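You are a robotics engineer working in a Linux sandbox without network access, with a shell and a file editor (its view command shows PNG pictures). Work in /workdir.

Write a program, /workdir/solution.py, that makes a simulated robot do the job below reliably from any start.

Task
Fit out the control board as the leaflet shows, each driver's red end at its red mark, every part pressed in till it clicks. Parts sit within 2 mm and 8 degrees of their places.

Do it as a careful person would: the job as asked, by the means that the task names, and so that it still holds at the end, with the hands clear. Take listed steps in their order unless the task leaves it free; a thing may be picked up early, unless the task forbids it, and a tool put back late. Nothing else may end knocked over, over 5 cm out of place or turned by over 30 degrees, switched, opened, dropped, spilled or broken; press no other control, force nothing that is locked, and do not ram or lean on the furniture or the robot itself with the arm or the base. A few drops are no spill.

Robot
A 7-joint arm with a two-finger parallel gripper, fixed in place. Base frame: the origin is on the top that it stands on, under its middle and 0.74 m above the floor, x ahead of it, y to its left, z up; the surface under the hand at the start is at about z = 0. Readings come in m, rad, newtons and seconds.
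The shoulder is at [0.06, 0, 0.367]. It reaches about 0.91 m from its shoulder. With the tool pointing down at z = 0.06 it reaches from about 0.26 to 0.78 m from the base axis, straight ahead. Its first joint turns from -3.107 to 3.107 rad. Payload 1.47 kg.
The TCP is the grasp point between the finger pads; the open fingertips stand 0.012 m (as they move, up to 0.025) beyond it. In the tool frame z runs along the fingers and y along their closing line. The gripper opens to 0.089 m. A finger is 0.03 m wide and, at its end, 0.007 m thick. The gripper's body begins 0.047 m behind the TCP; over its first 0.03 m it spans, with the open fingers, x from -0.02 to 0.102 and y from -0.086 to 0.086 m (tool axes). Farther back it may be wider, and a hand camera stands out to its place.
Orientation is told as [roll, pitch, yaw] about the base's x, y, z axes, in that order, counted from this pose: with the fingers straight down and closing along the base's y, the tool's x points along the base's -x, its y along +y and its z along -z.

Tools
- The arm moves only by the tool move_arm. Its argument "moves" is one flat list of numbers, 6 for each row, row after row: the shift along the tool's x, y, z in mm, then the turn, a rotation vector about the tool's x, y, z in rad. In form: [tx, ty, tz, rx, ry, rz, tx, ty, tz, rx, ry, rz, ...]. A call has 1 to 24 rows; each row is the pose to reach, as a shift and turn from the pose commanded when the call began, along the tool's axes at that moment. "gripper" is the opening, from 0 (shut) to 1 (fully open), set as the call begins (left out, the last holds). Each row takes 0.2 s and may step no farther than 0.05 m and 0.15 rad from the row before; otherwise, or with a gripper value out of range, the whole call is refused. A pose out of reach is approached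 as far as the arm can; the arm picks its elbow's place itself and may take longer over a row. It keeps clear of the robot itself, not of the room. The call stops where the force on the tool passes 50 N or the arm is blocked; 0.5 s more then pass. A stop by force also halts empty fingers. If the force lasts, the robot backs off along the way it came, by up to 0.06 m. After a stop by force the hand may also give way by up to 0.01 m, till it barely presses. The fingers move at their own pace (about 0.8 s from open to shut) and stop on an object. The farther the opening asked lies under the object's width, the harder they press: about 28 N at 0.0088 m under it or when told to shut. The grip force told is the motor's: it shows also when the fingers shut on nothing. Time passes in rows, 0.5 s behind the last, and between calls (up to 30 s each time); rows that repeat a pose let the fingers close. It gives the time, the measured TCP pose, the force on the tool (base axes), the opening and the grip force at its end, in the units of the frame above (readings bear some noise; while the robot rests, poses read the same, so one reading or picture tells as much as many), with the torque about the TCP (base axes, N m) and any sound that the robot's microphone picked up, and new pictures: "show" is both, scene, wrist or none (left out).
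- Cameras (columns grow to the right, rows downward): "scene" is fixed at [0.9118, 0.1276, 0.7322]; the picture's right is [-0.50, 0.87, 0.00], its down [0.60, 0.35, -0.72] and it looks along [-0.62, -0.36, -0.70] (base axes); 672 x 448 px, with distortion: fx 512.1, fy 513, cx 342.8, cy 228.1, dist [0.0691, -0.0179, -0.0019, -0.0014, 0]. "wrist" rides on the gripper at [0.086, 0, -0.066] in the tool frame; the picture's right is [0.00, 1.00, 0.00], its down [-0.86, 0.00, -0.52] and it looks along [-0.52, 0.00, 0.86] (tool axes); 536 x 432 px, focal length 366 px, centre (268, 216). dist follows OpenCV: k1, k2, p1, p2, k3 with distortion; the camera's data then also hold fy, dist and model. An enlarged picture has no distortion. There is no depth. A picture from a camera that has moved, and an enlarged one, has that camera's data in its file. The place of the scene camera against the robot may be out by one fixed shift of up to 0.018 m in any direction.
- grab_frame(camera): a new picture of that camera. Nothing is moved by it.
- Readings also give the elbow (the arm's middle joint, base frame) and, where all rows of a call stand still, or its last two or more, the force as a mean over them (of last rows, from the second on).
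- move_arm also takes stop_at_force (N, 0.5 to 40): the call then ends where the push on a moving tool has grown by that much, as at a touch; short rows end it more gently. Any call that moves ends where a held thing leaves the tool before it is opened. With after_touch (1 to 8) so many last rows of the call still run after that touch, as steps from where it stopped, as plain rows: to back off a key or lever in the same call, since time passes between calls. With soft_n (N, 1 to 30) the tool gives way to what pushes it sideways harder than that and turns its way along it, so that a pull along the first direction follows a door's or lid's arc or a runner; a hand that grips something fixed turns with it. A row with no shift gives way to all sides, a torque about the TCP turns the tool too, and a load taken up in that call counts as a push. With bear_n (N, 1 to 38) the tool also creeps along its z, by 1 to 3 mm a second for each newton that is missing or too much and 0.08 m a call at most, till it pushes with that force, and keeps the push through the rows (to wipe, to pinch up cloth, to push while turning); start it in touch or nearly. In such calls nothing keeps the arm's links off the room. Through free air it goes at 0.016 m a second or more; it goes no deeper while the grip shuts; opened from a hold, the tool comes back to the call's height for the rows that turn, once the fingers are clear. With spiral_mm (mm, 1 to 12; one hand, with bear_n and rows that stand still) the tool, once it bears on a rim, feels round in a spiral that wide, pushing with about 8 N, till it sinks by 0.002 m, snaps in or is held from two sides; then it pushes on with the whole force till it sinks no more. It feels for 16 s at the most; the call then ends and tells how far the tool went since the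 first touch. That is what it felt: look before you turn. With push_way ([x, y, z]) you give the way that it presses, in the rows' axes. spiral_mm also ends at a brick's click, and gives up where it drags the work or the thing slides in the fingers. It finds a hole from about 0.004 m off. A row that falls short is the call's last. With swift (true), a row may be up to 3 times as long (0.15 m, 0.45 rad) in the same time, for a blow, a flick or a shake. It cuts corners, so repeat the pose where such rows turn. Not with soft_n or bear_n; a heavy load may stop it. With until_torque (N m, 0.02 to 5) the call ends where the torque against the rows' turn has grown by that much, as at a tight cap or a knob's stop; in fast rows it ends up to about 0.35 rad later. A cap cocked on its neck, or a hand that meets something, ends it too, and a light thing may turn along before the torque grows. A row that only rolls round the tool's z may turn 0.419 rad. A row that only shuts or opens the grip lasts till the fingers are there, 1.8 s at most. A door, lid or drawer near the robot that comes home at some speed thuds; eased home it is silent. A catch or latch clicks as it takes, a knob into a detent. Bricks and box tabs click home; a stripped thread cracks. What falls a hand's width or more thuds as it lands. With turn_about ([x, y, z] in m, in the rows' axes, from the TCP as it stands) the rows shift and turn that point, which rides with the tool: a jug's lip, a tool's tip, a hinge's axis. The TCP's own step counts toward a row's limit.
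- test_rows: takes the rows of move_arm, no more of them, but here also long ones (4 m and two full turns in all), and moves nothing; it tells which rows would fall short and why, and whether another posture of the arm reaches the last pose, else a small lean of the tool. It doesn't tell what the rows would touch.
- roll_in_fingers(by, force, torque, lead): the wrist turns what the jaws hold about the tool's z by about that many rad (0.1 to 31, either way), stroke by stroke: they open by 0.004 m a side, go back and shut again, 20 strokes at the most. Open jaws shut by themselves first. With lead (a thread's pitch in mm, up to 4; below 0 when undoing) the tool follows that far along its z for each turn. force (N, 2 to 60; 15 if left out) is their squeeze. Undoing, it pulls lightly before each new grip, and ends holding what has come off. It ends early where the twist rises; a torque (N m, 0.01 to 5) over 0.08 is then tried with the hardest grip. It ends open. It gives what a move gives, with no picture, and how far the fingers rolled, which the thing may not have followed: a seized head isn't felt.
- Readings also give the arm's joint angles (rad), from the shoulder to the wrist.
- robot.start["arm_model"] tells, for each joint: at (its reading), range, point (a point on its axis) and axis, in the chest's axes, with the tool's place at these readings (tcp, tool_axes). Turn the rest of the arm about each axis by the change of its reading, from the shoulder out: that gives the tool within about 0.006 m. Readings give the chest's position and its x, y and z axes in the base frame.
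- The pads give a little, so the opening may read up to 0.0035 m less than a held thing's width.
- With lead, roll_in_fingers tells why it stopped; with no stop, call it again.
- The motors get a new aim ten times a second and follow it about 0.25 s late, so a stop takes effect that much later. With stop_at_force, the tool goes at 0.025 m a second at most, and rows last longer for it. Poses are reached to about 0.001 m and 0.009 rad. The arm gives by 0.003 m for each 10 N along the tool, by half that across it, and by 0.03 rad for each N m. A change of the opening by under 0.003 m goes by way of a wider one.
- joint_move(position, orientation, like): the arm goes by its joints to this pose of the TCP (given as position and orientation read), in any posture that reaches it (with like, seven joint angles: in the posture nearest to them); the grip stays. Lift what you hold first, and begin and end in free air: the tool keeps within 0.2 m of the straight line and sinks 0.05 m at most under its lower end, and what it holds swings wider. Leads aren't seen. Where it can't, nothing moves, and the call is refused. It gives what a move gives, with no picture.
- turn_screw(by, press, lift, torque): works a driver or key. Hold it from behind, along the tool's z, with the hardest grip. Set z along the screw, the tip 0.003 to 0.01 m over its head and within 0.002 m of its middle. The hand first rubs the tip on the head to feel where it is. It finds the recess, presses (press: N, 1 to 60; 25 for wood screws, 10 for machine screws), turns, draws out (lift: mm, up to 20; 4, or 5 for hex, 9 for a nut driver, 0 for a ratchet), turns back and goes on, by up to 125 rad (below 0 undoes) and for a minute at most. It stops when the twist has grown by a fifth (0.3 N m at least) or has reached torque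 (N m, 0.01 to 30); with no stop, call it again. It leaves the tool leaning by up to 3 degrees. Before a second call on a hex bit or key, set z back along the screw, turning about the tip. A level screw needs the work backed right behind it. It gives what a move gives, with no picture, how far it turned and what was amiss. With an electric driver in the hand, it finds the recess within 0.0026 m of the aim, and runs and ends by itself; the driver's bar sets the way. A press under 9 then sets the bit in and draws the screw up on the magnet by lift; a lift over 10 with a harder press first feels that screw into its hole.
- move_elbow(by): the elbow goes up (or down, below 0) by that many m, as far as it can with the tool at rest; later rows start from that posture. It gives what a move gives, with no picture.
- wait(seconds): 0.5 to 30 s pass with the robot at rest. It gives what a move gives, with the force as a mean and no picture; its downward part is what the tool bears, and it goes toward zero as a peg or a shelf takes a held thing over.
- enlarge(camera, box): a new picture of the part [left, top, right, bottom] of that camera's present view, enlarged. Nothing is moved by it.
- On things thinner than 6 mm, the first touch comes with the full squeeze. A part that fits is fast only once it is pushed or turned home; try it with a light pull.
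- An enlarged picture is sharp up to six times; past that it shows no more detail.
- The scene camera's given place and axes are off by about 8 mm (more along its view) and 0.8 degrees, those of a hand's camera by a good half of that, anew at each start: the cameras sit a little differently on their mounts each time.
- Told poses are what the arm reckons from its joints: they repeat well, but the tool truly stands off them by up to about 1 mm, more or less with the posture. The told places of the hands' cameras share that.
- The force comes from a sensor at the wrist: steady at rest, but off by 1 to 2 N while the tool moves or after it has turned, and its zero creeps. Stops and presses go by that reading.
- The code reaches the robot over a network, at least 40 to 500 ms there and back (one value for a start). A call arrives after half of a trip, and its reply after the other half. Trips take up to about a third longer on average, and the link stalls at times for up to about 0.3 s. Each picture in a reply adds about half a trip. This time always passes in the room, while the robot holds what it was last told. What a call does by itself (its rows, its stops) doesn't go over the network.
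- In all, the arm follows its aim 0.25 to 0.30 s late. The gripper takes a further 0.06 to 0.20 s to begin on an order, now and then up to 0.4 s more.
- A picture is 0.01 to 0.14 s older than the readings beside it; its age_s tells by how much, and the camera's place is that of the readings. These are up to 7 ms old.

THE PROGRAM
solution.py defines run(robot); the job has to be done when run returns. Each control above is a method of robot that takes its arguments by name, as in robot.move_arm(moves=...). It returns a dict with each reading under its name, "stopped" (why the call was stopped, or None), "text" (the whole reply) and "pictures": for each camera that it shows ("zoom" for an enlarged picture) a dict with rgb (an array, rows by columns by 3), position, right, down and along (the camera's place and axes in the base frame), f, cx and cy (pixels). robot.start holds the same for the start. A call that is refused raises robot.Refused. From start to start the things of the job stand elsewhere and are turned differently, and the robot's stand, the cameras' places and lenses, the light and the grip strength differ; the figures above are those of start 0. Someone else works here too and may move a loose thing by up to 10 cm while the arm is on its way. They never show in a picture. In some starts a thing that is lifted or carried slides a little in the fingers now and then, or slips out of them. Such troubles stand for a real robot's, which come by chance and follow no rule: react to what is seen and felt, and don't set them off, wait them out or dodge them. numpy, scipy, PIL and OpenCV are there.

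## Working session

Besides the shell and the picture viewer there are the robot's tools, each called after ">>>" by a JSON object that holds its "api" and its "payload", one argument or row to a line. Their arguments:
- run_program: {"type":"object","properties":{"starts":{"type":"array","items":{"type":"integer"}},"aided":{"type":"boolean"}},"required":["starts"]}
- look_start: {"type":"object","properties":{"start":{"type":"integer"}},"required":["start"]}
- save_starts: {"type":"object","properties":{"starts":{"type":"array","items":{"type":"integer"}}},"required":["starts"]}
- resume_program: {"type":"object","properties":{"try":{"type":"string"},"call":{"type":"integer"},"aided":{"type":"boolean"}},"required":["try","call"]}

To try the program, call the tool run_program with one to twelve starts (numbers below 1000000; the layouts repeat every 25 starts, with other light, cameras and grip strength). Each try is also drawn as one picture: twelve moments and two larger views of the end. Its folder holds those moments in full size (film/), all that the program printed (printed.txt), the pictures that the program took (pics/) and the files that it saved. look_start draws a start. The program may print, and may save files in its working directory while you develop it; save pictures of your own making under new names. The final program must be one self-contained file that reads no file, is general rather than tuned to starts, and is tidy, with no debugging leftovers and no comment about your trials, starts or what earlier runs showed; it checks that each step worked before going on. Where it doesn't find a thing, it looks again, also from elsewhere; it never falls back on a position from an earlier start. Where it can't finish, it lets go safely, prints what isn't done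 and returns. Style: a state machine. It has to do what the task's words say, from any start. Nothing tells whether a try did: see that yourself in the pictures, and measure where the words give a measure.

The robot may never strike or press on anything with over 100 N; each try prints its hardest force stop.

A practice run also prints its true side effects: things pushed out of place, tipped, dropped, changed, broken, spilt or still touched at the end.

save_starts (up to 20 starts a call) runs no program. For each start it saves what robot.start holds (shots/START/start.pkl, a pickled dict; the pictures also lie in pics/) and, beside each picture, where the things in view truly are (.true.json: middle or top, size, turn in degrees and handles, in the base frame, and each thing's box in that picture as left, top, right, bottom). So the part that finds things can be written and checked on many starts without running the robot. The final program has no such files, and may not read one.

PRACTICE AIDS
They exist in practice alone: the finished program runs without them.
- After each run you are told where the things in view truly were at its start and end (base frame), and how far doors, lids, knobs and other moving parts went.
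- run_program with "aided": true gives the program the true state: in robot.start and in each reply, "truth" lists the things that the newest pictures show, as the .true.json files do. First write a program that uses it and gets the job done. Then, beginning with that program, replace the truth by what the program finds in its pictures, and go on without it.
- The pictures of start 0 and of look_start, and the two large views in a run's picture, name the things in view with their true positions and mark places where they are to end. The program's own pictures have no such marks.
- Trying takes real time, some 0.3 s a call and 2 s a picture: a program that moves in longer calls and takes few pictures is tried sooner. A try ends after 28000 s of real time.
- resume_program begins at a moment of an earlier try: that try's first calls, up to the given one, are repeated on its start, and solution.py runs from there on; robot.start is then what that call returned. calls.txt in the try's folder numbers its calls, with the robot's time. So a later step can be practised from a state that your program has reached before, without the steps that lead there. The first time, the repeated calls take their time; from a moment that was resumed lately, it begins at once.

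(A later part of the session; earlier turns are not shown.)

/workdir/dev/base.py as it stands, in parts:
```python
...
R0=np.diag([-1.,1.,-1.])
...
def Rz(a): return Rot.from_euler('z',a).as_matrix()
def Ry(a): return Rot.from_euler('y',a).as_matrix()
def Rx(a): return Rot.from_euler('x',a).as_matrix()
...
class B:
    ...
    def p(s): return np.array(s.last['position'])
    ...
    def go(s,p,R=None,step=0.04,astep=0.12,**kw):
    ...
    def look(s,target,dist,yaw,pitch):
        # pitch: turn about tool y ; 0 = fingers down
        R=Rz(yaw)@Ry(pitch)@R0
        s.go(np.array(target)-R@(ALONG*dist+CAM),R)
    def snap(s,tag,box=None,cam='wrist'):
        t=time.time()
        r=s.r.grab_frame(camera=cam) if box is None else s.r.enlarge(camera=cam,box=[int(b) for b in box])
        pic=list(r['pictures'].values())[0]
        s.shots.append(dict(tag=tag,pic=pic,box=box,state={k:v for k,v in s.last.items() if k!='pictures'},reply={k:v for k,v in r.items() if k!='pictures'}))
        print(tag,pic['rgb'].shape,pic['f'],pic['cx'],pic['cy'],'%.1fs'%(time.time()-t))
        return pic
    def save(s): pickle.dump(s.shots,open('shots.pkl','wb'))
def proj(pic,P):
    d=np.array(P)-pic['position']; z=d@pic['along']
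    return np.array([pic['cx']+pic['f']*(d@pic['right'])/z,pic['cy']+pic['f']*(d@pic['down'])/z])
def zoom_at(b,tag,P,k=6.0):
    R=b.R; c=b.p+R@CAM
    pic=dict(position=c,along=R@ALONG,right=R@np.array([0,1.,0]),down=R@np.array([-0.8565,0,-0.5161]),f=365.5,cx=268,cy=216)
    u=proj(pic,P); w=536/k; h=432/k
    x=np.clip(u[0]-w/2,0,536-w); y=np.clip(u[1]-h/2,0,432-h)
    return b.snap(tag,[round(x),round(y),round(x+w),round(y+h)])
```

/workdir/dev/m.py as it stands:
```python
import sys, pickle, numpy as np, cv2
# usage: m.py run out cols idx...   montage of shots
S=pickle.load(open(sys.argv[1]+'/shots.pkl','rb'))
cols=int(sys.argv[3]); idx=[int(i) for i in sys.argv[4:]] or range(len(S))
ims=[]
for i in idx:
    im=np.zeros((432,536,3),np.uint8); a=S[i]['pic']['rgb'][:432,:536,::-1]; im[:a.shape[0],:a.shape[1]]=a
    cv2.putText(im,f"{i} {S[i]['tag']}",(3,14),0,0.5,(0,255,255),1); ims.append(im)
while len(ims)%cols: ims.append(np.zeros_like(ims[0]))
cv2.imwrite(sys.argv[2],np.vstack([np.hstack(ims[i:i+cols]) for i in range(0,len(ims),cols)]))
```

>>> {"api": "run_program", "payload": {
  "starts": [0]
}}

```text
start 0: the program ran to its end; ended at 50 s after 33 calls; force stops 0; side effects: none; picture: runs/005_start0/film.png
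truly, at the start (base frame, m): axis driver middle [0.606, -0.075, 0.02], turned -150.0 degrees; extruder driver middle [0.475, -0.245, 0.012], turned -141.0 degrees; axis driver middle [0.434, -0.238, 0.007], turned -180.0 degrees; extruder driver middle [0.643, -0.296, 0.012], turned 54.0 degrees; axis driver middle [0.421, -0.397, 0.012], turned -165.0 degrees; firmware stick middle [0.482, -0.343, 0.027], turned 178.0 degrees; narrow terminal plug middle [0.149, -0.411, 0.01], turned -42.0 degrees; wide terminal plug middle [-0.013, -0.175, 0.01], turned -4.0 degrees; narrow terminal plug middle [-0.044, -0.357, 0.01], turned 16.0 degrees; blade fuse middle [0.195, -0.423, 0.002], turned 57.0 degrees; bed relay middle [0.151, -0.068, 0.012], turned -105.0 degrees; blade fuse middle [0.295, -0.416, 0.002], turned 15.0 degrees; module rack middle [0.085, -0.23, 0.008], turned 180.0 degrees; module rack middle [0.095, -0.34, 0.008], turned 180.0 degrees; control board leaflet middle [0.267, -0.561, 0.133], turned -179.0 degrees; module rack middle [0.534, -0.345, 0.008], turned 178.0 degrees
truly, at the end (base frame, m): axis driver middle [0.606, -0.075, 0.02], turned -150.0 degrees; extruder driver middle [0.475, -0.245, 0.012], turned -141.0 degrees; axis driver middle [0.434, -0.238, 0.007], turned -180.0 degrees; extruder driver middle [0.643, -0.296, 0.012], turned 54.0 degrees; axis driver middle [0.421, -0.397, 0.012], turned -165.0 degrees; firmware stick middle [0.482, -0.343, 0.027], turned 178.0 degrees; narrow terminal plug middle [0.149, -0.411, 0.01], turned -42.0 degrees; wide terminal plug middle [-0.013, -0.175, 0.01], turned -4.0 degrees; narrow terminal plug middle [-0.044, -0.357, 0.01], turned 16.0 degrees; blade fuse middle [0.195, -0.423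, 0.002], turned 57.0 degrees; bed relay middle [0.151, -0.068, 0.012], turned -105.0 degrees; blade fuse middle [0.295, -0.416, 0.002], turned 15.0 degrees; module rack middle [0.534, -0.345, 0.008], turned 178.0 degrees; control board leaflet middle [0.267, -0.561, 0.133], turned -179.0 degrees; module rack middle [0.095, -0.34, 0.008], turned 180.0 degrees; module rack middle [0.561, -0.101, 0.008], turned -150.0 degrees
drvlie (432, 536, 3) 1830.7 260.5 221.0 0.6s
drvlie (432, 536, 3) 1813.7 263.0 211.0 0.7s
drvlie (432, 536, 3) 1830.7 280.5 216.0 0.5s
drvlie (432, 536, 3) 1830.7 275.5 216.0 0.6s
extr (432, 536, 3) 1814.7 270.5 208.6 0.4s
extr (432, 536, 3) 1813.7 268.0 218.5 0.6s
extr (432, 536, 3) 1814.7 270.5 223.4 0.4s
extr (432, 536, 3) 1830.7 275.5 221.0 0.6s
stick (432, 536, 3) 1201.7 266.4 217.6 0.4s
stick (432, 536, 3) 1201.7 272.9 207.8 0.6s
stick (432, 536, 3) 1201.7 269.6 220.9 0.4s
stick (432, 536, 3) 1201.7 263.1 217.6 0.7s
axis (432, 536, 3) 1814.7 270.5 208.6 0.4s
axis (432, 536, 3) 1830.7 280.5 216.0 0.6s
axis (432, 536, 3) 1814.7 270.5 223.4 0.4s
axis (432, 536, 3) 1814.7 270.5 213.5 0.4s
```

```bash
cd /workdir; python3 dev/m.py runs/005_start0 tmp/a.png 4 0 1 2 3 4 5 6 7 8 9 10 11 12 13 14 15
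```

```text
(no output)
```

View /workdir/tmp/a.png

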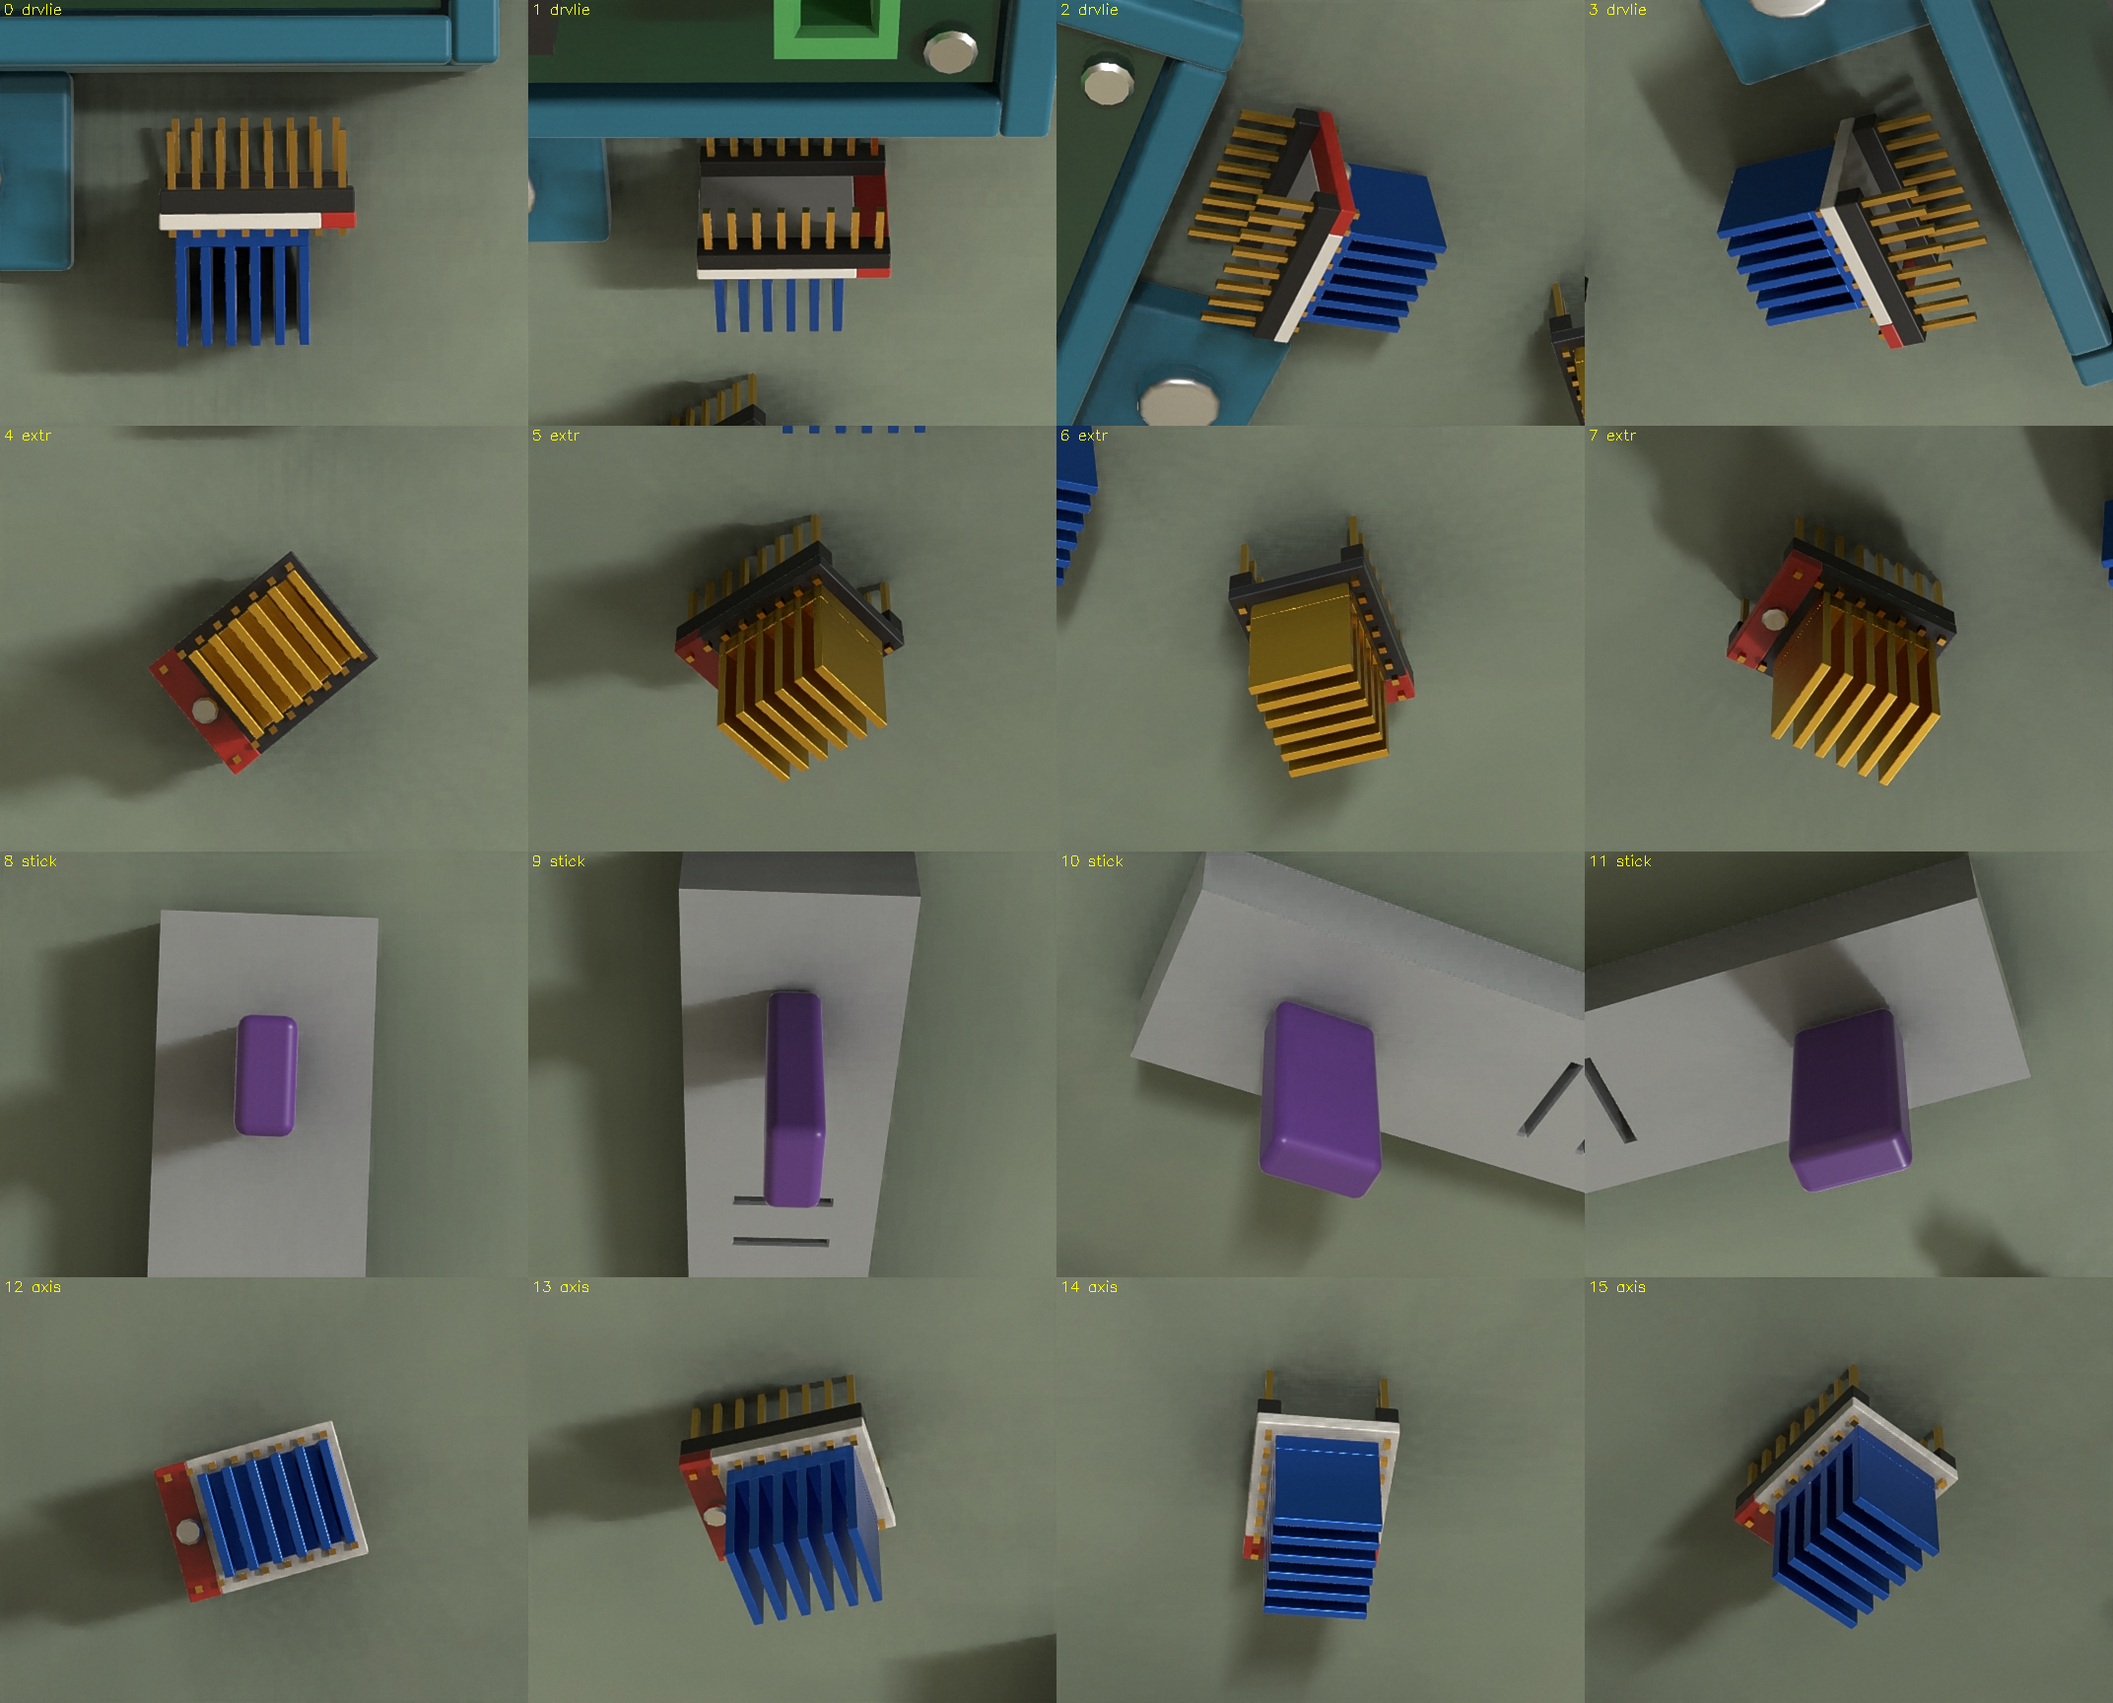

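```bash
cd /workdir; cat > dev/bf.py <<'E'
import pickle, numpy as np, cv2
for s in range(25):
    st=pickle.load(open(f'shots/{s}/start.pkl','rb')); p=st['pictures']['scene']
    hsv=cv2.cvtColor(cv2.GaussianBlur(p['rgb'],(3,3),0),cv2.COLOR_RGB2HSV)
    m=(hsv[...,0]>84)&(hsv[...,0]<103)&(hsv[...,1]>110)&(hsv[...,2]>25)
    v,u=np.nonzero(m)
    xy=cv2.undistortPoints(np.c_[u,v].astype(float)[:,None],np.array([[p['f'],0,p['cx']],[0,p['fy'],p['cy']],[0,0,1]]),p['dist'])[:,0]
    d=xy[:,:1]*p['right']+xy[:,1:]*p['down']+p['along']
    P=p['position']+d*((0.01-p['position'][2])/d[:,2])[:,None]
    g=np.zeros((500,500),np.uint8); ij=np.round((P[:,:2]+1)/0.004).astype(int); ok=(ij>=0).all(1)&(ij<500).all(1); ij=ij[ok];P=P[ok]
    g[ij[:,0],ij[:,1]]=1
    n,l=cv2.connectedComponents(cv2.dilate(g,np.ones((5,5))))
    lab=l[ij[:,0],ij[:,1]]; k=np.bincount(lab).argmax()
    r=cv2.minAreaRect(P[lab==k,:2].astype(np.float32))
    print(s,np.round(r[0],3),'r=%.2f'%np.hypot(r[0][0]-0.06,r[0][1]),np.round(r[1],3),round(r[2]),(lab==k).sum())
E
python3 dev/bf.py; grep -A18 "== start 15" tmp/all.txt | cut -c1-75
```

```text
0 [ 0.351 -0.278] r=0.40 [0.114 0.207] 90 604
1 [0.311 0.075] r=0.26 [0.113 0.183] 45 327
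2 [ 0.369 -0.1  ] r=0.32 [0.103 0.043] 31 135
3 [0.225 0.227] r=0.28 [0.166 0.011] 89 133
4 [0.458 0.108] r=0.41 [0.215 0.123] 45 1200
5 [ 0.225 -0.44 ] r=0.47 [0.209 0.12 ] 90 930
6 [0.347 0.061] r=0.29 [0.197 0.107] 25 643
7 [0.262 0.321] r=0.38 [0.208 0.115] 89 1044
8 [0.256 0.252] r=0.32 [0.114 0.203] 0 1078
9 [0.437 0.052] r=0.38 [0.21  0.114] 45 885
10 [ 0.532 -0.142] r=0.49 [0.122 0.212] 46 1092
11 [ 0.379 -0.14 ] r=0.35 [0.122 0.209] 46 736
12 [ 0.432 -0.041] r=0.37 [0.112 0.193] 44 297
13 [ 0.517 -0.112] r=0.47 [0.117 0.209] 45 499
14 [0.248 0.167] r=0.25 [0.118 0.192] 0 731
15 [ 0.428 -0.141] r=0.39 [0.117 0.207] 46 939
16 [ 0.309 -0.061] r=0.26 [0.146 0.114] 46 508
17 [ 0.254 -0.357] r=0.41 [0.206 0.113] 90 1057
18 [ 0.402 -0.038] r=0.34 [0.115 0.21 ] 46 722
19 [0.28  0.373] r=0.43 [0.118 0.194] 1 979
20 [ 0.514 -0.222] r=0.51 [0.115 0.212] 45 1051
21 [ 0.472 -0.183] r=0.45 [0.102 0.2  ] 53 330
22 [ 0.532 -0.123] r=0.49 [0.118 0.213] 44 1026
23 [ 0.169 -0.423] r=0.44 [0.118 0.214] 1 1296
24 [0.428 0.123] r=0.39 [0.213 0.123] 45 1089
== start 15 [0.4777, -0.1862, 0.2569] [0.0, -0.002, 0.0] scene [-0.172  -0.
   axis driver              0.360   0.157  0.012 r=0.39 yaw   -63 tilt   0 
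   axis driver              0.361  -0.030  0.012 r=0.36 yaw    60 tilt   0 
   axis driver              0.378   0.021  0.012 r=0.38 yaw   148 tilt   0 
   bed relay                0.565  -0.143  0.015 r=0.58 yaw  -129 tilt  90 
   blade fuse               0.408  -0.245  0.002 r=0.48 yaw    80 tilt  87 
   blade fuse               0.726  -0.464  0.002 r=0.86 yaw     1 tilt  87 
   control board leaflet    0.678   0.059  0.133 r=0.68 yaw   -42 tilt   0 
   extruder driver          0.319  -0.104  0.012 r=0.34 yaw    59 tilt   0 
   firmware stick           0.491   0.026  0.027 r=0.49 yaw   -50 tilt   0 
   module rack              0.251   0.003  0.008 r=0.25 yaw   -45 tilt   0 
   module rack              0.458   0.066  0.008 r=0.46 yaw   -50 tilt   0 
   module rack              0.597  -0.343  0.008 r=0.69 yaw   -45 tilt   0 
   module rack              0.668  -0.258  0.008 r=0.72 yaw   -45 tilt   0 
   narrow terminal plug     0.312  -0.248  0.010 r=0.40 yaw    57 tilt   0 
   narrow terminal plug     0.480  -0.269  0.008 r=0.55 yaw  -154 tilt  90 
   wide terminal plug       0.568  -0.100  0.008 r=0.58 yaw  -179 tilt  90 
== start 16 [0.3761, -0.3411, 0.3362] [-0.003, 0.0, 0.005] scene [0.5856 0.
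   axis driver              0.369   0.024  0.007 r=0.37 yaw   -47 tilt  99 
```

```bash
cd /workdir; cat dev/base.py > solution.py; cat >> solution.py <<'E'
def run(robot):
    b=B(robot)
    B0=np.array([0.428,-0.141,0.01])
    b.go([0.42,-0.15,0.2])
    for yaw,pitch,dist in [(0.78,0.54,0.24),(0.78,0.0,0.22),(0,0.1,0.24),(-0.78,0.0,0.24),(-0.78,0.54,0.3),(-1.6,0.1,0.24),(-2.36,0.0,0.24)]:
        b.look(B0,dist,yaw,pitch)
        b.snap('board')
        for du in (-0.05,0,0.05):
            for dv in (-0.025,0.025):
                zoom_at(b,'bz',B0+Rz(-np.pi/4)@[du,dv,0],4)
    b.go([0.42,-0.15,0.2],R0)
    for name,P in [('relay',[0.565,-0.143,0.015]),('wide',[0.568,-0.1,0.008]),('fuse',[0.408,-0.245,0.002]),('narl',[0.48,-0.269,0.008]),('nar',[0.312,-0.248,0.01])]:
        for yaw,pitch in [(0,0.54),(0.5,-0.2),(-0.8,-0.2),(-2.2,-0.1)]:
            b.look(P,0.2,yaw,pitch)
            zoom_at(b,name,P,5)
    for name,P in [('rackA',[0.597,-0.343,0.015]),('rackB',[0.668,-0.258,0.015])]:
        b.look(P,0.26,-0.78,0.2)
        b.snap(name)
        for du in (-0.05,0,0.05):
            zoom_at(b,name,P+Rz(-np.pi/4)@[du,0,0],5)
    b.save()
E
```

```text
(no output)
```

>>> {"api": "run_program", "payload": {
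  "starts": [15]
}}

```text
start 15: the program ran to its end; ended at 79 s after 108 calls; force stops 0; side effects: none; picture: runs/006_start15/film.png
truly, at the start (base frame, m): axis driver middle [0.36, 0.157, 0.012], turned -63.0 degrees; extruder driver middle [0.319, -0.104, 0.012], turned 59.0 degrees; axis driver middle [0.361, -0.03, 0.012], turned 60.0 degrees; axis driver middle [0.378, 0.021, 0.012], turned 148.0 degrees; firmware stick middle [0.491, 0.026, 0.027], turned -50.0 degrees; narrow terminal plug middle [0.312, -0.248, 0.01], turned 57.0 degrees; wide terminal plug middle [0.568, -0.1, 0.008], turned -179.0 degrees; narrow terminal plug middle [0.48, -0.269, 0.008], turned -154.0 degrees; blade fuse middle [0.408, -0.245, 0.002], turned 80.0 degrees; bed relay middle [0.565, -0.143, 0.015], turned -129.0 degrees; blade fuse middle [0.726, -0.464, 0.002], turned 1.0 degrees; module rack middle [0.597, -0.343, 0.008], turned -45.0 degrees; module rack middle [0.668, -0.258, 0.008], turned -45.0 degrees; control board leaflet middle [0.678, 0.059, 0.133], turned -42.0 degrees; module rack middle [0.458, 0.066, 0.008], turned -50.0 degrees; module rack middle [0.251, 0.003, 0.008], turned -45.0 degrees
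truly, at the end (base frame, m): extruder driver middle [0.319, -0.104, 0.012], turned 59.0 degrees; axis driver middle [0.361, -0.03, 0.012], turned 60.0 degrees; axis driver middle [0.378, 0.021, 0.012], turned 148.0 degrees; firmware stick middle [0.491, 0.026, 0.027], turned -50.0 degrees; narrow terminal plug middle [0.312, -0.248, 0.01], turned 57.0 degrees; wide terminal plug middle [0.568, -0.1, 0.008], turned -179.0 degrees; narrow terminal plug middle [0.48, -0.269, 0.008], turned -154.0 degrees; blade fuse middle [0.408, -0.245, 0.002], turned 80.0 degrees; bed relay middle [0.565, -0.143, 0.015], turned -129.0 degrees; blade fuse middle [0.726, -0.464, 0.002], turned 1.0 degrees; module rack middle [0.668, -0.258, 0.008], turned -45.0 degrees; module rack middle [0.597, -0.343, 0.008], turned -45.0 degrees; control board leaflet middle [0.678, 0.059, 0.133], turned -42.0 degrees; module rack middle [0.458, 0.066, 0.008], turned -50.0 degrees
6.0 320.0 0.3s
bz (432, 536, 3) 1461.8 160.0 124.0 0.3s
bz (432, 536, 3) 1461.8 576.0 124.0 0.3s
bz (432, 536, 3) 1461.8 364.0 -48.0 0.3s
board (432, 536, 3) 365.5 268.0 216.0 0.6s
bz (432, 536, 3) 1461.8 432.0 504.0 0.4s
bz (432, 536, 3) 1461.8 92.0 504.0 0.3s
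bz (432, 536, 3) 1461.8 416.0 212.0 0.3s
bz (432, 536, 3) 1461.8 112.0 212.0 0.3s
bz (432, 536, 3) 1461.8 404.0 -24.0 0.3s
bz (432, 536, 3) 1461.8 128.0 -24.0 0.4s
board (432, 536, 3) 365.5 268.0 216.0 0.4s
bz (432, 536, 3) 1461.8 388.0 456.0 0.4s
bz (432, 536, 3) 1461.8 144.0 456.0 0.4s
bz (432, 536, 3) 1461.8 392.0 212.0 0.3s
bz (432, 536, 3) 1461.8 148.0 212.0 0.4s
bz (432, 536, 3) 1461.8 396.0 -28.0 0.4s
bz (432, 536, 3) 1461.8 152.0 -32.0 0.4s
board (432, 536, 3) 365.5 268.0 216.0 0.6s
bz (432, 536, 3) 1461.8 564.0 424.0 0.3s
bz (432, 536, 3) 1461.8 308.0 560.0 0.4s
bz (432, 536, 3) 1461.8 424.0 176.0 0.3s
bz (432, 536, 3) 1461.8 176.0 300.0 0.4s
bz (432, 536, 3) 1461.8 292.0 -48.0 0.3s
bz (432, 536, 3) 1461.8 52.0 64.0 0.4s
board (432, 536, 3) 365.5 268.0 216.0 0.3s
bz (432, 536, 3) 1461.8 564.0 420.0 0.3s
bz (432, 536, 3) 1461.8 308.0 556.0 0.4s
bz (432, 536, 3) 1461.8 424.0 172.0 0.4s
bz (432, 536, 3) 1461.8 176.0 296.0 0.4s
bz (432, 536, 3) 1461.8 292.0 -52.0 0.4s
bz (432, 536, 3) 1461.8 52.0 60.0 0.4s
relay (432, 536, 3) 1814.7 265.5 208.6 0.4s
relay (432, 536, 3) 1830.7 265.5 206.0 0.4s
relay (432, 536, 3) 1813.7 268.0 221.0 0.7s
relay (432, 536, 3) 1830.7 260.5 241.0 0.4s
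wide (432, 536, 3) 1830.7 270.5 216.0 0.4s
wide (432, 536, 3) 1830.7 260.5 216.0 0.6s
wide (432, 536, 3) 1830.7 275.5 216.0 0.4s
wide (432, 536, 3) 1830.7 265.5 231.0 0.4s
fuse (432, 536, 3) 1814.7 270.5 213.5 0.6s
fuse (432, 536, 3) 1813.7 268.0 221.0 0.4s
fuse (432, 536, 3) 1830.7 260.5 206.0 0.6s
fuse (432, 536, 3) 1830.7 255.5 266.1 0.4s
narl (432, 536, 3) 1813.7 268.0 213.5 0.6s
narl (432, 536, 3) 1814.7 270.5 208.6 0.4s
narl (432, 536, 3) 1813.7 268.0 216.0 0.6s
narl (432, 536, 3) 1814.7 250.6 263.2 0.4s
nar (432, 536, 3) 1814.7 270.5 223.4 0.7s
nar (432, 536, 3) 1830.7 270.5 216.0 0.4s
nar (432, 536, 3) 1814.7 280.4 218.5 0.6s
nar (432, 536, 3) 1830.7 255.5 276.1 0.4s
rackA (432, 536, 3) 365.5 268.0 216.0 0.5s
rackA (432, 536, 3) 1814.7 265.5 551.2 0.4s
rackA (432, 536, 3) 1830.7 265.5 201.0 0.3s
rackA (432, 536, 3) 1814.7 270.5 -109.2 0.3s
rackB (432, 536, 3) 365.5 268.0 216.0 0.4s
rackB (432, 536, 3) 1830.7 205.4 581.7 0.3s
rackB (432, 536, 3) 1814.7 215.9 228.4 0.3s
rackB (432, 536, 3) 1814.7 220.8 -79.4 0.5s
```

```bash
cd /workdir; cat > dev/m.py <<'E'
import sys, pickle, numpy as np, cv2, os
# usage: [CROP=w] [SC=s] m.py run out cols idx...   montage of shots
S=pickle.load(open(sys.argv[1]+'/shots.pkl','rb'))
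cols=int(sys.argv[3]); idx=[int(i) for i in sys.argv[4:]] or range(len(S))
ims=[]; C=int(os.environ.get('CROP',0)); SC=float(os.environ.get('SC',1))
for i in idx:
    im=np.zeros((432,536,3),np.uint8); a=S[i]['pic']['rgb'][:432,:536,::-1]; im[:a.shape[0],:a.shape[1]]=a
    if C: im=im[216-C//2:216+C//2,268-C//2:268+C//2].copy()
    if SC!=1: im=cv2.resize(im,None,fx=SC,fy=SC,interpolation=cv2.INTER_AREA)
    cv2.putText(im,f"{i} {S[i]['tag']}",(3,14),0,0.5,(0,255,255),1); ims.append(im)
while len(ims)%cols: ims.append(np.zeros_like(ims[0]))
cv2.imwrite(sys.argv[2],np.vstack([np.hstack(ims[i:i+cols]) for i in range(0,len(ims),cols)]))
E
CROP=380 python3 dev/m.py runs/006_start15 tmp/a.png 5 49 53 57 61 65 50 54 58 62 66 51 55 59 63 67 52 56 60 64 68;  SC=0.7 python3 dev/m.py runs/006_start15 tmp/b.png 4 69 70 71 72 73 74 75 76
```

```text
(no output)
```

View /workdir/tmp/a.png

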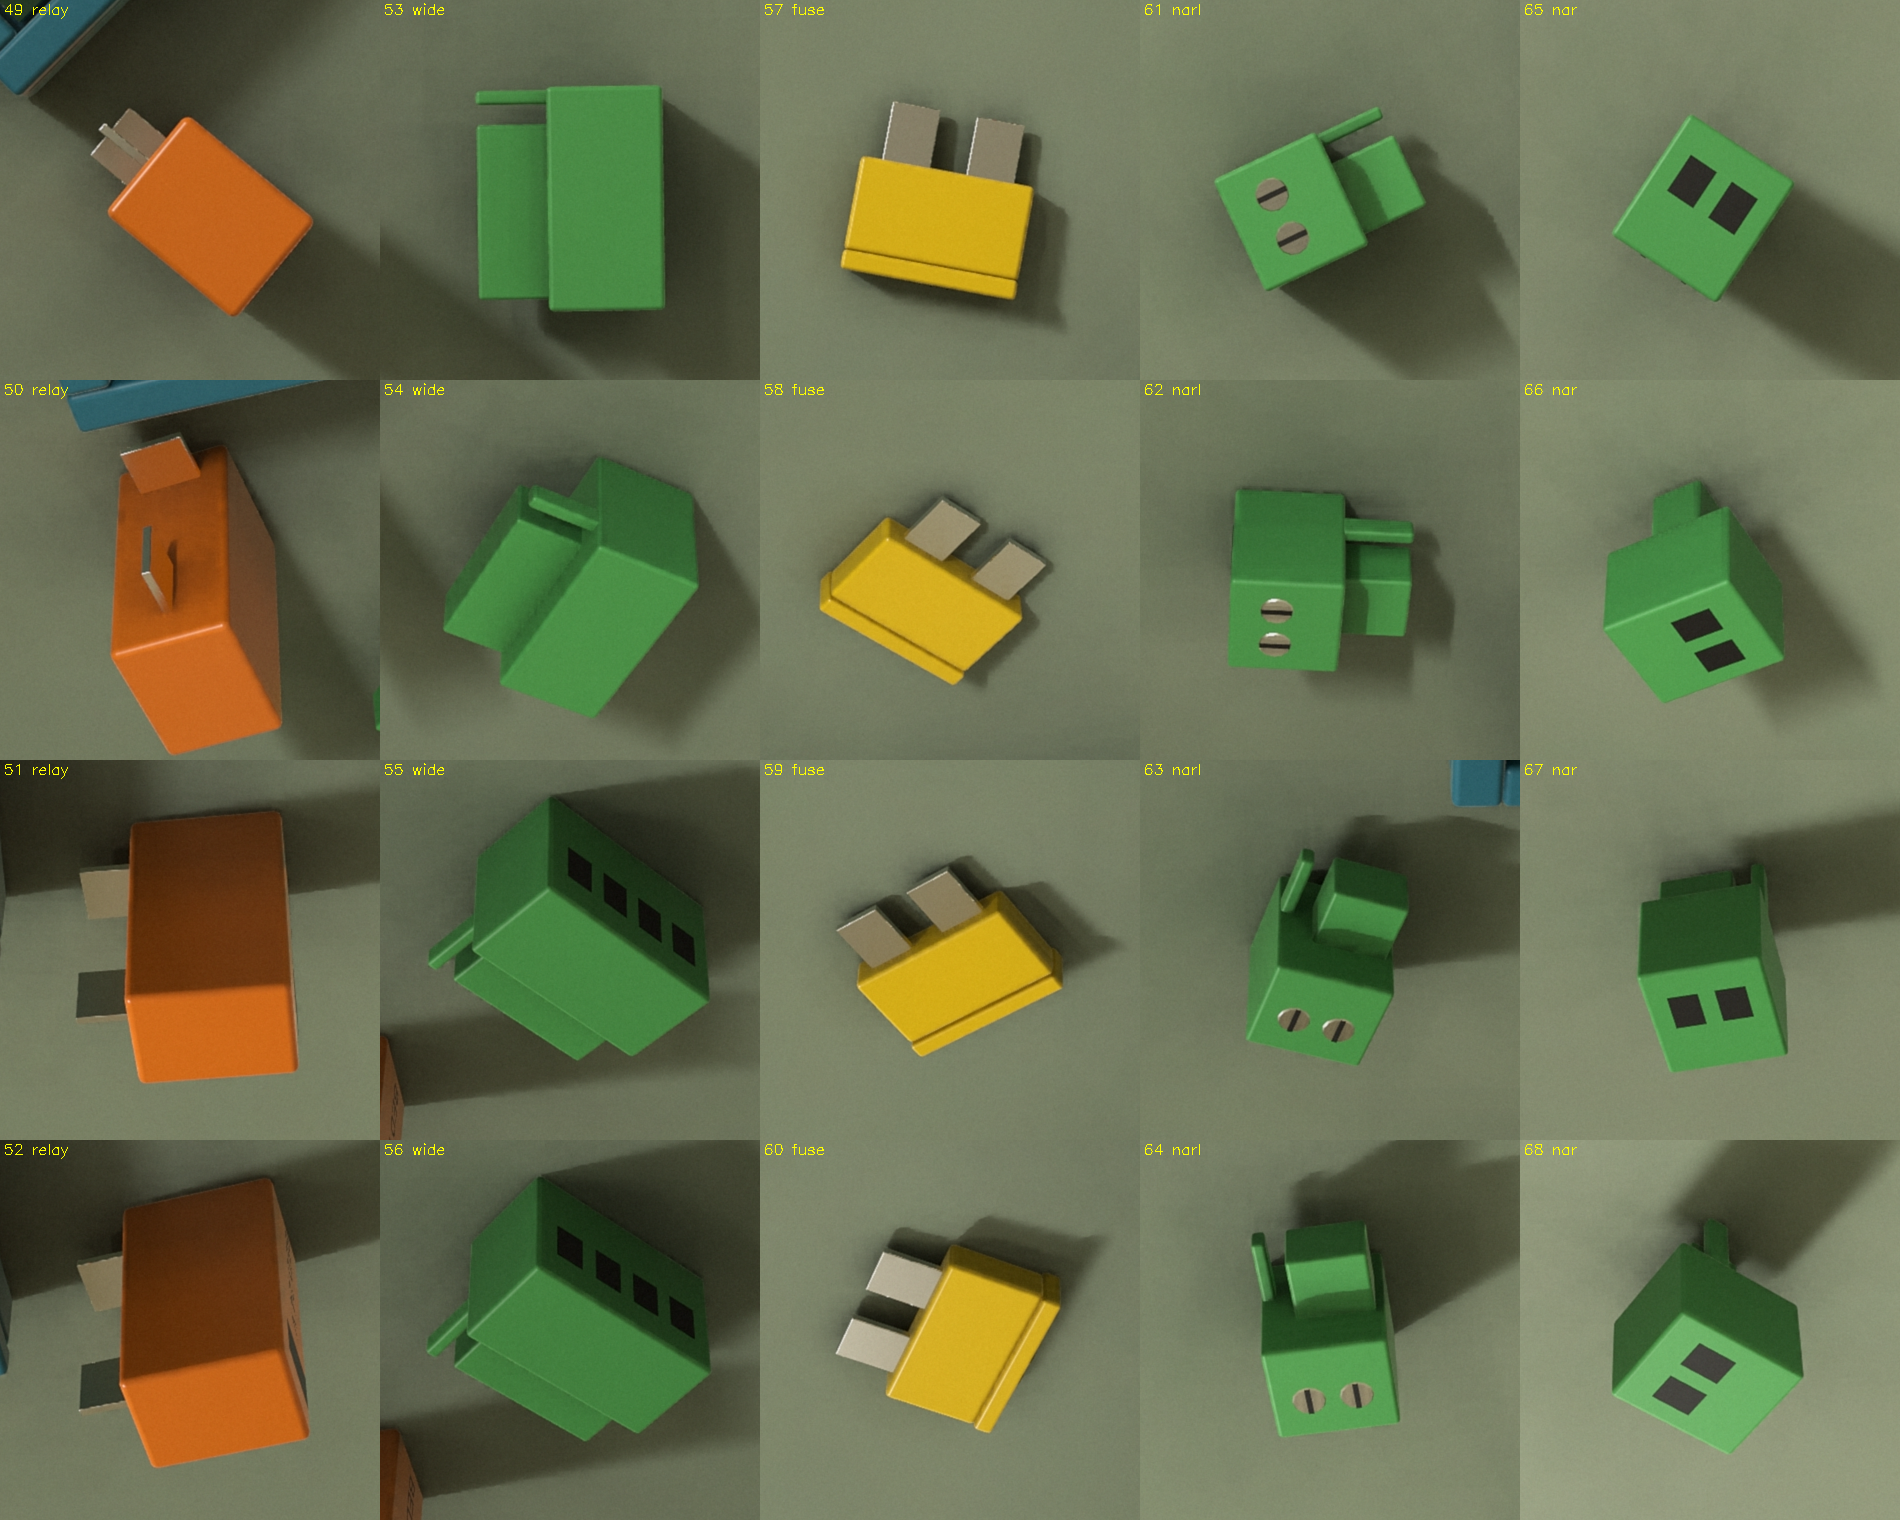

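View /workdir/tmp/b.png

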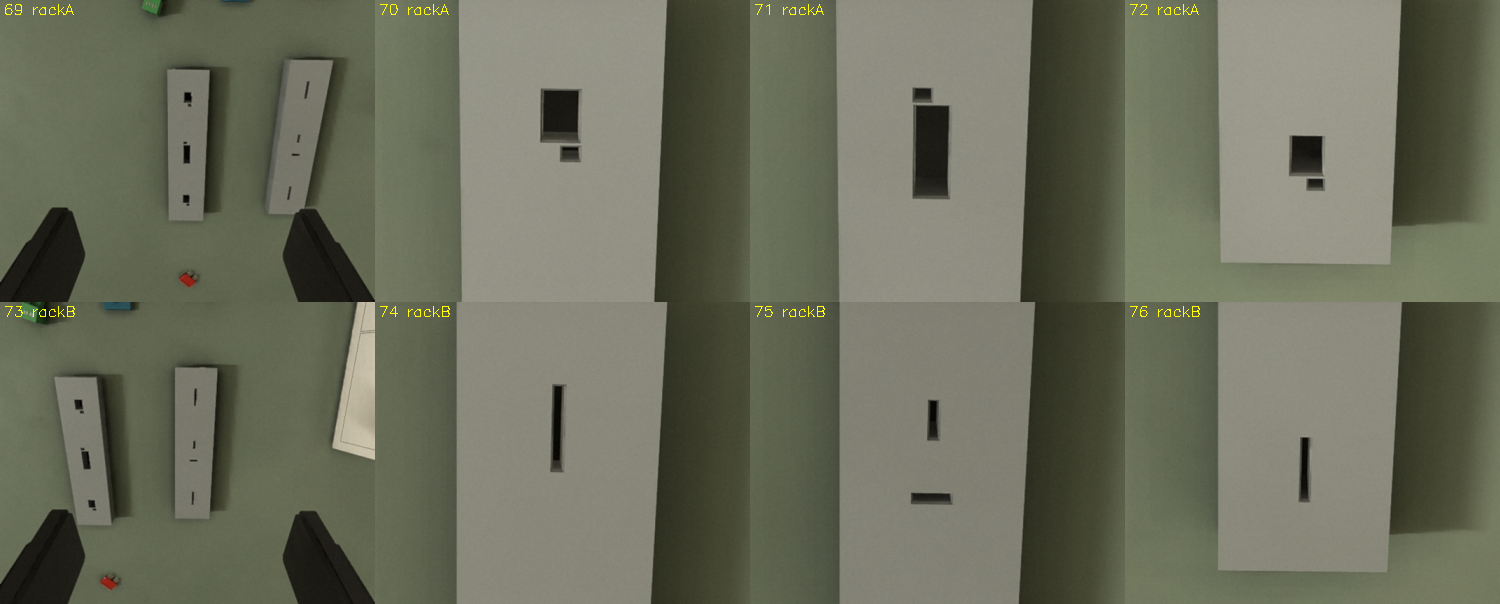

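```bash
cd /workdir; cat dev/base.py > solution.py; cat >> solution.py <<'E'
def run(robot):
    b=B(robot)
    sc=robot.start['pictures']['scene']
    c=np.array(sc['position']); a=np.array(sc['along'])
    b.go([0.45,-0.1,0.3])
    P=c+a*0.62
    z=np.array(sc['down']); 
    def zs(tag,Q,k):
        u=proj(sc,Q); w=672/k;h=448/k
        b.snap(tag,[u[0]-w/2,u[1]-h/2,u[0]+w/2,u[1]+h/2],cam='scene')
    for tag,x in [('fromx-',a),('fromy',np.cross(a,z)),('fromy',-np.cross(a,z))]:
        R=np.c_[x,np.cross(z,x),z]
        b.go(P,R,gripper=1.0)
        print(tag,b.last['position'],P,b.last['joint angles'])
        zs(tag,P-z*0.08,2)
        for g in (0.25,):
            b.last=robot.move_arm(moves=[0]*6*7,gripper=g)
            print(b.last['gripper_width'])
            zs(tag,P-z*0.015,6)
            zs(tag,P-z*0.08,2)
    b.go([0.40,-0.05,0.2],R0)
    # probe
    def probe(R,g):
        b.go([0.40,-0.05,0.06],R,gripper=g)
        b.last=robot.move_arm(moves=[0]*6*5)
        b.go([0.40,-0.05,-0.01],R,stop_at_force=2.0,step=0.004)
        r=robot.wait(seconds=0.5); b.last=r
        print('probe',np.round(r['orientation'],3),r['gripper_width'],r['position'],r['ft_force'])
        b.go([0.40,-0.05,0.06],R)
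    for g in (1,0.75,0.5,0.35,0.25,0.15,0.05,0): probe(R0,g)
    print(b.last['text'])
    for p in (0.1,0.2,0.35,0.5,0.65,0.8,1.0,-0.1,-0.2,-0.35,-0.5,-0.65,-0.8): probe(Rz(np.pi/2)@Ry(p)@R0,0.25)
    for p in (0.15,0.3,0.5,0.7): probe(Rx(p)@R0,0.25)
    b.save()
E
```

```text
(no output)
```

>>> {"api": "run_program", "payload": {
  "starts": [0]
}}

```text
start 0: the program ran to its end; ended at 217 s after 143 calls; force stops 0; side effects: none; picture: runs/007_start0/film.png
truly, at the start (base frame, m): axis driver middle [0.606, -0.075, 0.02], turned -150.0 degrees; extruder driver middle [0.475, -0.245, 0.012], turned -141.0 degrees; axis driver middle [0.434, -0.238, 0.007], turned -180.0 degrees; extruder driver middle [0.643, -0.296, 0.012], turned 54.0 degrees; axis driver middle [0.421, -0.397, 0.012], turned -165.0 degrees; firmware stick middle [0.482, -0.343, 0.027], turned 178.0 degrees; narrow terminal plug middle [0.149, -0.411, 0.01], turned -42.0 degrees; wide terminal plug middle [-0.013, -0.175, 0.01], turned -4.0 degrees; narrow terminal plug middle [-0.044, -0.357, 0.01], turned 16.0 degrees; blade fuse middle [0.195, -0.423, 0.002], turned 57.0 degrees; bed relay middle [0.151, -0.068, 0.012], turned -105.0 degrees; blade fuse middle [0.295, -0.416, 0.002], turned 15.0 degrees; module rack middle [0.085, -0.23, 0.008], turned 180.0 degrees; module rack middle [0.095, -0.34, 0.008], turned 180.0 degrees; control board leaflet middle [0.267, -0.561, 0.133], turned -179.0 degrees; module rack middle [0.534, -0.345, 0.008], turned 178.0 degrees
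truly, at the end (base frame, m): axis driver middle [0.606, -0.075, 0.02], turned -150.0 degrees; extruder driver middle [0.475, -0.245, 0.012], turned -141.0 degrees; axis driver middle [0.434, -0.238, 0.007], turned -180.0 degrees; extruder driver middle [0.643, -0.296, 0.012], turned 54.0 degrees; axis driver middle [0.421, -0.397, 0.012], turned -165.0 degrees; firmware stick middle [0.482, -0.343, 0.027], turned 178.0 degrees; narrow terminal plug middle [0.149, -0.411, 0.01], turned -42.0 degrees; wide terminal plug middle [-0.013, -0.175, 0.01], turned -4.0 degrees; narrow terminal plug middle [-0.044, -0.357, 0.01], turned 16.0 degrees; blade fuse middle [0.195, -0.423, 0.002], turned 57.0 degrees; bed relay middle [0.151, -0.068, 0.012], turned -105.0 degrees; blade fuse middle [0.295, -0.416, 0.002], turned 15.0 degrees; module rack middle [0.561, -0.101, 0.008], turned -150.0 degrees; module rack middle [0.534, -0.345, 0.008], turned 178.0 degrees; module rack middle [0.085, -0.23, 0.008], turned 180.0 degrees; output pulley middle [0.765, -0.25, 0.007], turned 180.0 degrees
s much as was asked; the commanded pose now lies on the row's line, as far along as the tool got
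probe [0.    0.995 1.569] 0.0221 [0.3997, -0.0499, 0.0264] [-0.1, -0.2, 0.2]
STOP stopped in row 11: the force on the tool changed by as much as was asked; the commanded pose now lies on the row's line, as far along as the tool got
probe [ 0.    -0.096  1.571] 0.0221 [0.4005, -0.0499, 0.0267] [0.1, -0.5, 0.5]
STOP stopped in row 10: the force on the tool changed by as much as was asked; the commanded pose now lies on the row's line, as far along as the tool got
probe [-0.003 -0.201  1.571] 0.0221 [0.4002, -0.0493, 0.0279] [0.1, 0.1, 0.4]
STOP stopped in row 10: the force on the tool changed by as much as was asked; the commanded pose now lies on the row's line, as far along as the tool got
probe [ 0.    -0.351  1.571] 0.0221 [0.4004, -0.0499, 0.029] [0.4, -0.3, 0.1]
STOP stopped in row 10: the force on the tool changed by as much as was asked; the commanded pose now lies on the row's line, as far along as the tool got
probe [ 0.002 -0.501  1.571] 0.0221 [0.3998, -0.0498, 0.0295] [0.0, 0.0, 0.5]
STOP stopped in row 10: the force on the tool changed by as much as was asked; the commanded pose now lies on the row's line, as far along as the tool got
probe [ 0.    -0.654  1.571] 0.0221 [0.4007, -0.0495, 0.0293] [0.2, 0.1, 0.2]
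STOP stopped in row 10: the force on the tool changed by as much as was asked; the commanded pose now lies on the row's line, as far along as the tool got
probe [-0.004 -0.798  1.573] 0.0221 [0.4001, -0.0503, 0.0285] [0.2, 0.0, 0.3]
STOP stopped in row 10: the force on the tool changed by as much as was asked; the commanded pose now lies on the row's line, as far along as the tool got
probe [0.154 0.    0.   ] 0.0221 [0.4006, -0.0501, 0.0274] [0.1, 0.5, 0.6]
STOP stopped in row 10: the force on the tool changed by as much as was asked; the commanded pose now lies on the row's line, as far along as the tool got
probe [ 0.297 -0.003  0.   ] 0.0221 [0.3994, -0.0504, 0.0291] [0.0, -0.4, 0.8]
STOP stopped in row 10: the force on the tool changed by as much as was asked; the commanded pose now lies on the row's line, as far along as the tool got
probe [ 0.504 -0.002  0.002] 0.0216 [0.4, -0.05, 0.0299] [-0.2, 0.6, 0.8]
STOP stopped in row 10: the force on the tool changed by as much as was asked; the commanded pose now lies on the row's line, as far along as the tool got
probe [ 0.701 -0.003  0.002] 0.0216 [0.4002, -0.0502, 0.0302] [-0.1, 0.7, 0.8]
```

```bash
cd /workdir; grep -v STOP runs/007_start0/printed.txt | grep -E "probe|^0|from" | head -36; python3 - <<'E'
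import pickle,numpy as np,cv2
S=pickle.load(open('runs/007_start0/shots.pkl','rb'))
ims=[s['pic']['rgb'][:,:,::-1] for s in S]
print([i.shape for i in ims])
cv2.imwrite('tmp/a.png',np.vstack([np.hstack([i[:,100:570] for i in ims[k:k+3]]) for k in (0,3)]))
E
```

```text
fromx- [0.525, -0.0933, 0.3008] [ 0.524982 -0.093492  0.301052] [-0.471, -0.162, 0.11, 2.473, 1.189, 0.637, 1.326]
fromx- (448, 672, 3) 1031.6 336.9 357.1 0.7s
0.0224
fromx- (448, 672, 3) 3068.6 340.5 299.0 0.9s
fromx- (448, 672, 3) 1031.6 336.9 357.1 0.5s
fromy [0.5247, -0.0936, 0.3012] [ 0.524982 -0.093492  0.301052] [-0.401, -0.162, 0.04, 2.473, 1.168, 0.628, -0.223]
fromy (448, 672, 3) 1031.6 336.9 357.1 0.6s
0.0221
fromy (448, 672, 3) 3068.6 340.5 299.0 0.8s
fromy (448, 672, 3) 1031.6 336.9 357.1 0.6s
fromy [0.5254, -0.0932, 0.3015] [ 0.524982 -0.093492  0.301052] [-0.489, -0.162, 0.124, 2.47, 1.185, 0.644, 2.901]
fromy (448, 672, 3) 1031.6 336.9 357.1 0.6s
0.0221
fromy (448, 672, 3) 3068.6 340.5 299.0 0.5s
fromy (448, 672, 3) 1031.6 336.9 357.1 0.6s
probe [ 0.    -0.002 -0.002] 0.0889 [0.3999, -0.0501, 0.0123] [0.1, 0.2, 0.6]
probe [-0.004  0.005  0.   ] 0.0668 [0.3999, -0.0496, 0.0198] [-0.4, -0.5, 0.9]
probe [0.002 0.    0.   ] 0.0447 [0.4006, -0.0502, 0.0236] [0.1, 0.5, 0.7]
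probe [ 0.002 -0.002  0.002] 0.0307 [0.4005, -0.0496, 0.0251] [-0.1, -0.2, 0.5]
probe [ 0.     0.002 -0.002] 0.0221 [0.3992, -0.0504, 0.0255] [0.2, 0.1, -0.1]
probe [ 0.003 -0.004 -0.001] 0.0127 [0.4002, -0.05, 0.0254] [0.1, -0.3, 0.4]
probe [-0.002  0.005 -0.002] 0.0039 [0.4006, -0.0503, 0.0251] [0.2, -0.1, 0.1]
probe [-0.007  0.002  0.   ] 0.0 [0.4, -0.0505, 0.0246] [0.0, -0.2, 0.4]
probe [0.    0.103 1.576] 0.0221 [0.4001, -0.05, 0.0269] [-0.1, 0.6, 0.5]
probe [-0.004  0.201  1.566] 0.0221 [0.4003, -0.05, 0.028] [0.1, -0.3, 0.4]
probe [0.002 0.351 1.574] 0.0221 [0.4005, -0.0499, 0.0288] [-0.4, 0.2, 0.4]
probe [-0.002  0.504  1.569] 0.0221 [0.4001, -0.05, 0.0296] [0.2, -0.3, 0.6]
probe [0.    0.651 1.571] 0.0221 [0.3999, -0.0495, 0.0294] [0.2, 0.5, 0.8]
probe [-0.002  0.803  1.571] 0.0221 [0.3998, -0.0495, 0.0284] [-0.5, 0.3, 0.4]
probe [0.    0.995 1.569] 0.0221 [0.3997, -0.0499, 0.0264] [-0.1, -0.2, 0.2]
probe [ 0.    -0.096  1.571] 0.0221 [0.4005, -0.0499, 0.0267] [0.1, -0.5, 0.5]
probe [-0.003 -0.201  1.571] 0.0221 [0.4002, -0.0493, 0.0279] [0.1, 0.1, 0.4]
probe [ 0.    -0.351  1.571] 0.0221 [0.4004, -0.0499, 0.029] [0.4, -0.3, 0.1]
probe [ 0.002 -0.501  1.571] 0.0221 [0.3998, -0.0498, 0.0295] [0.0, 0.0, 0.5]
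probe [ 0.    -0.654  1.571] 0.0221 [0.4007, -0.0495, 0.0293] [0.2, 0.1, 0.2]
probe [-0.004 -0.798  1.573] 0.0221 [0.4001, -0.0503, 0.0285] [0.2, 0.0, 0.3]
[(448, 672, 3), (448, 672, 3), (448, 672, 3), (448, 672, 3), (448, 672, 3), (448, 672, 3), (448, 672, 3), (448, 672, 3), (448, 672, 3)]
```

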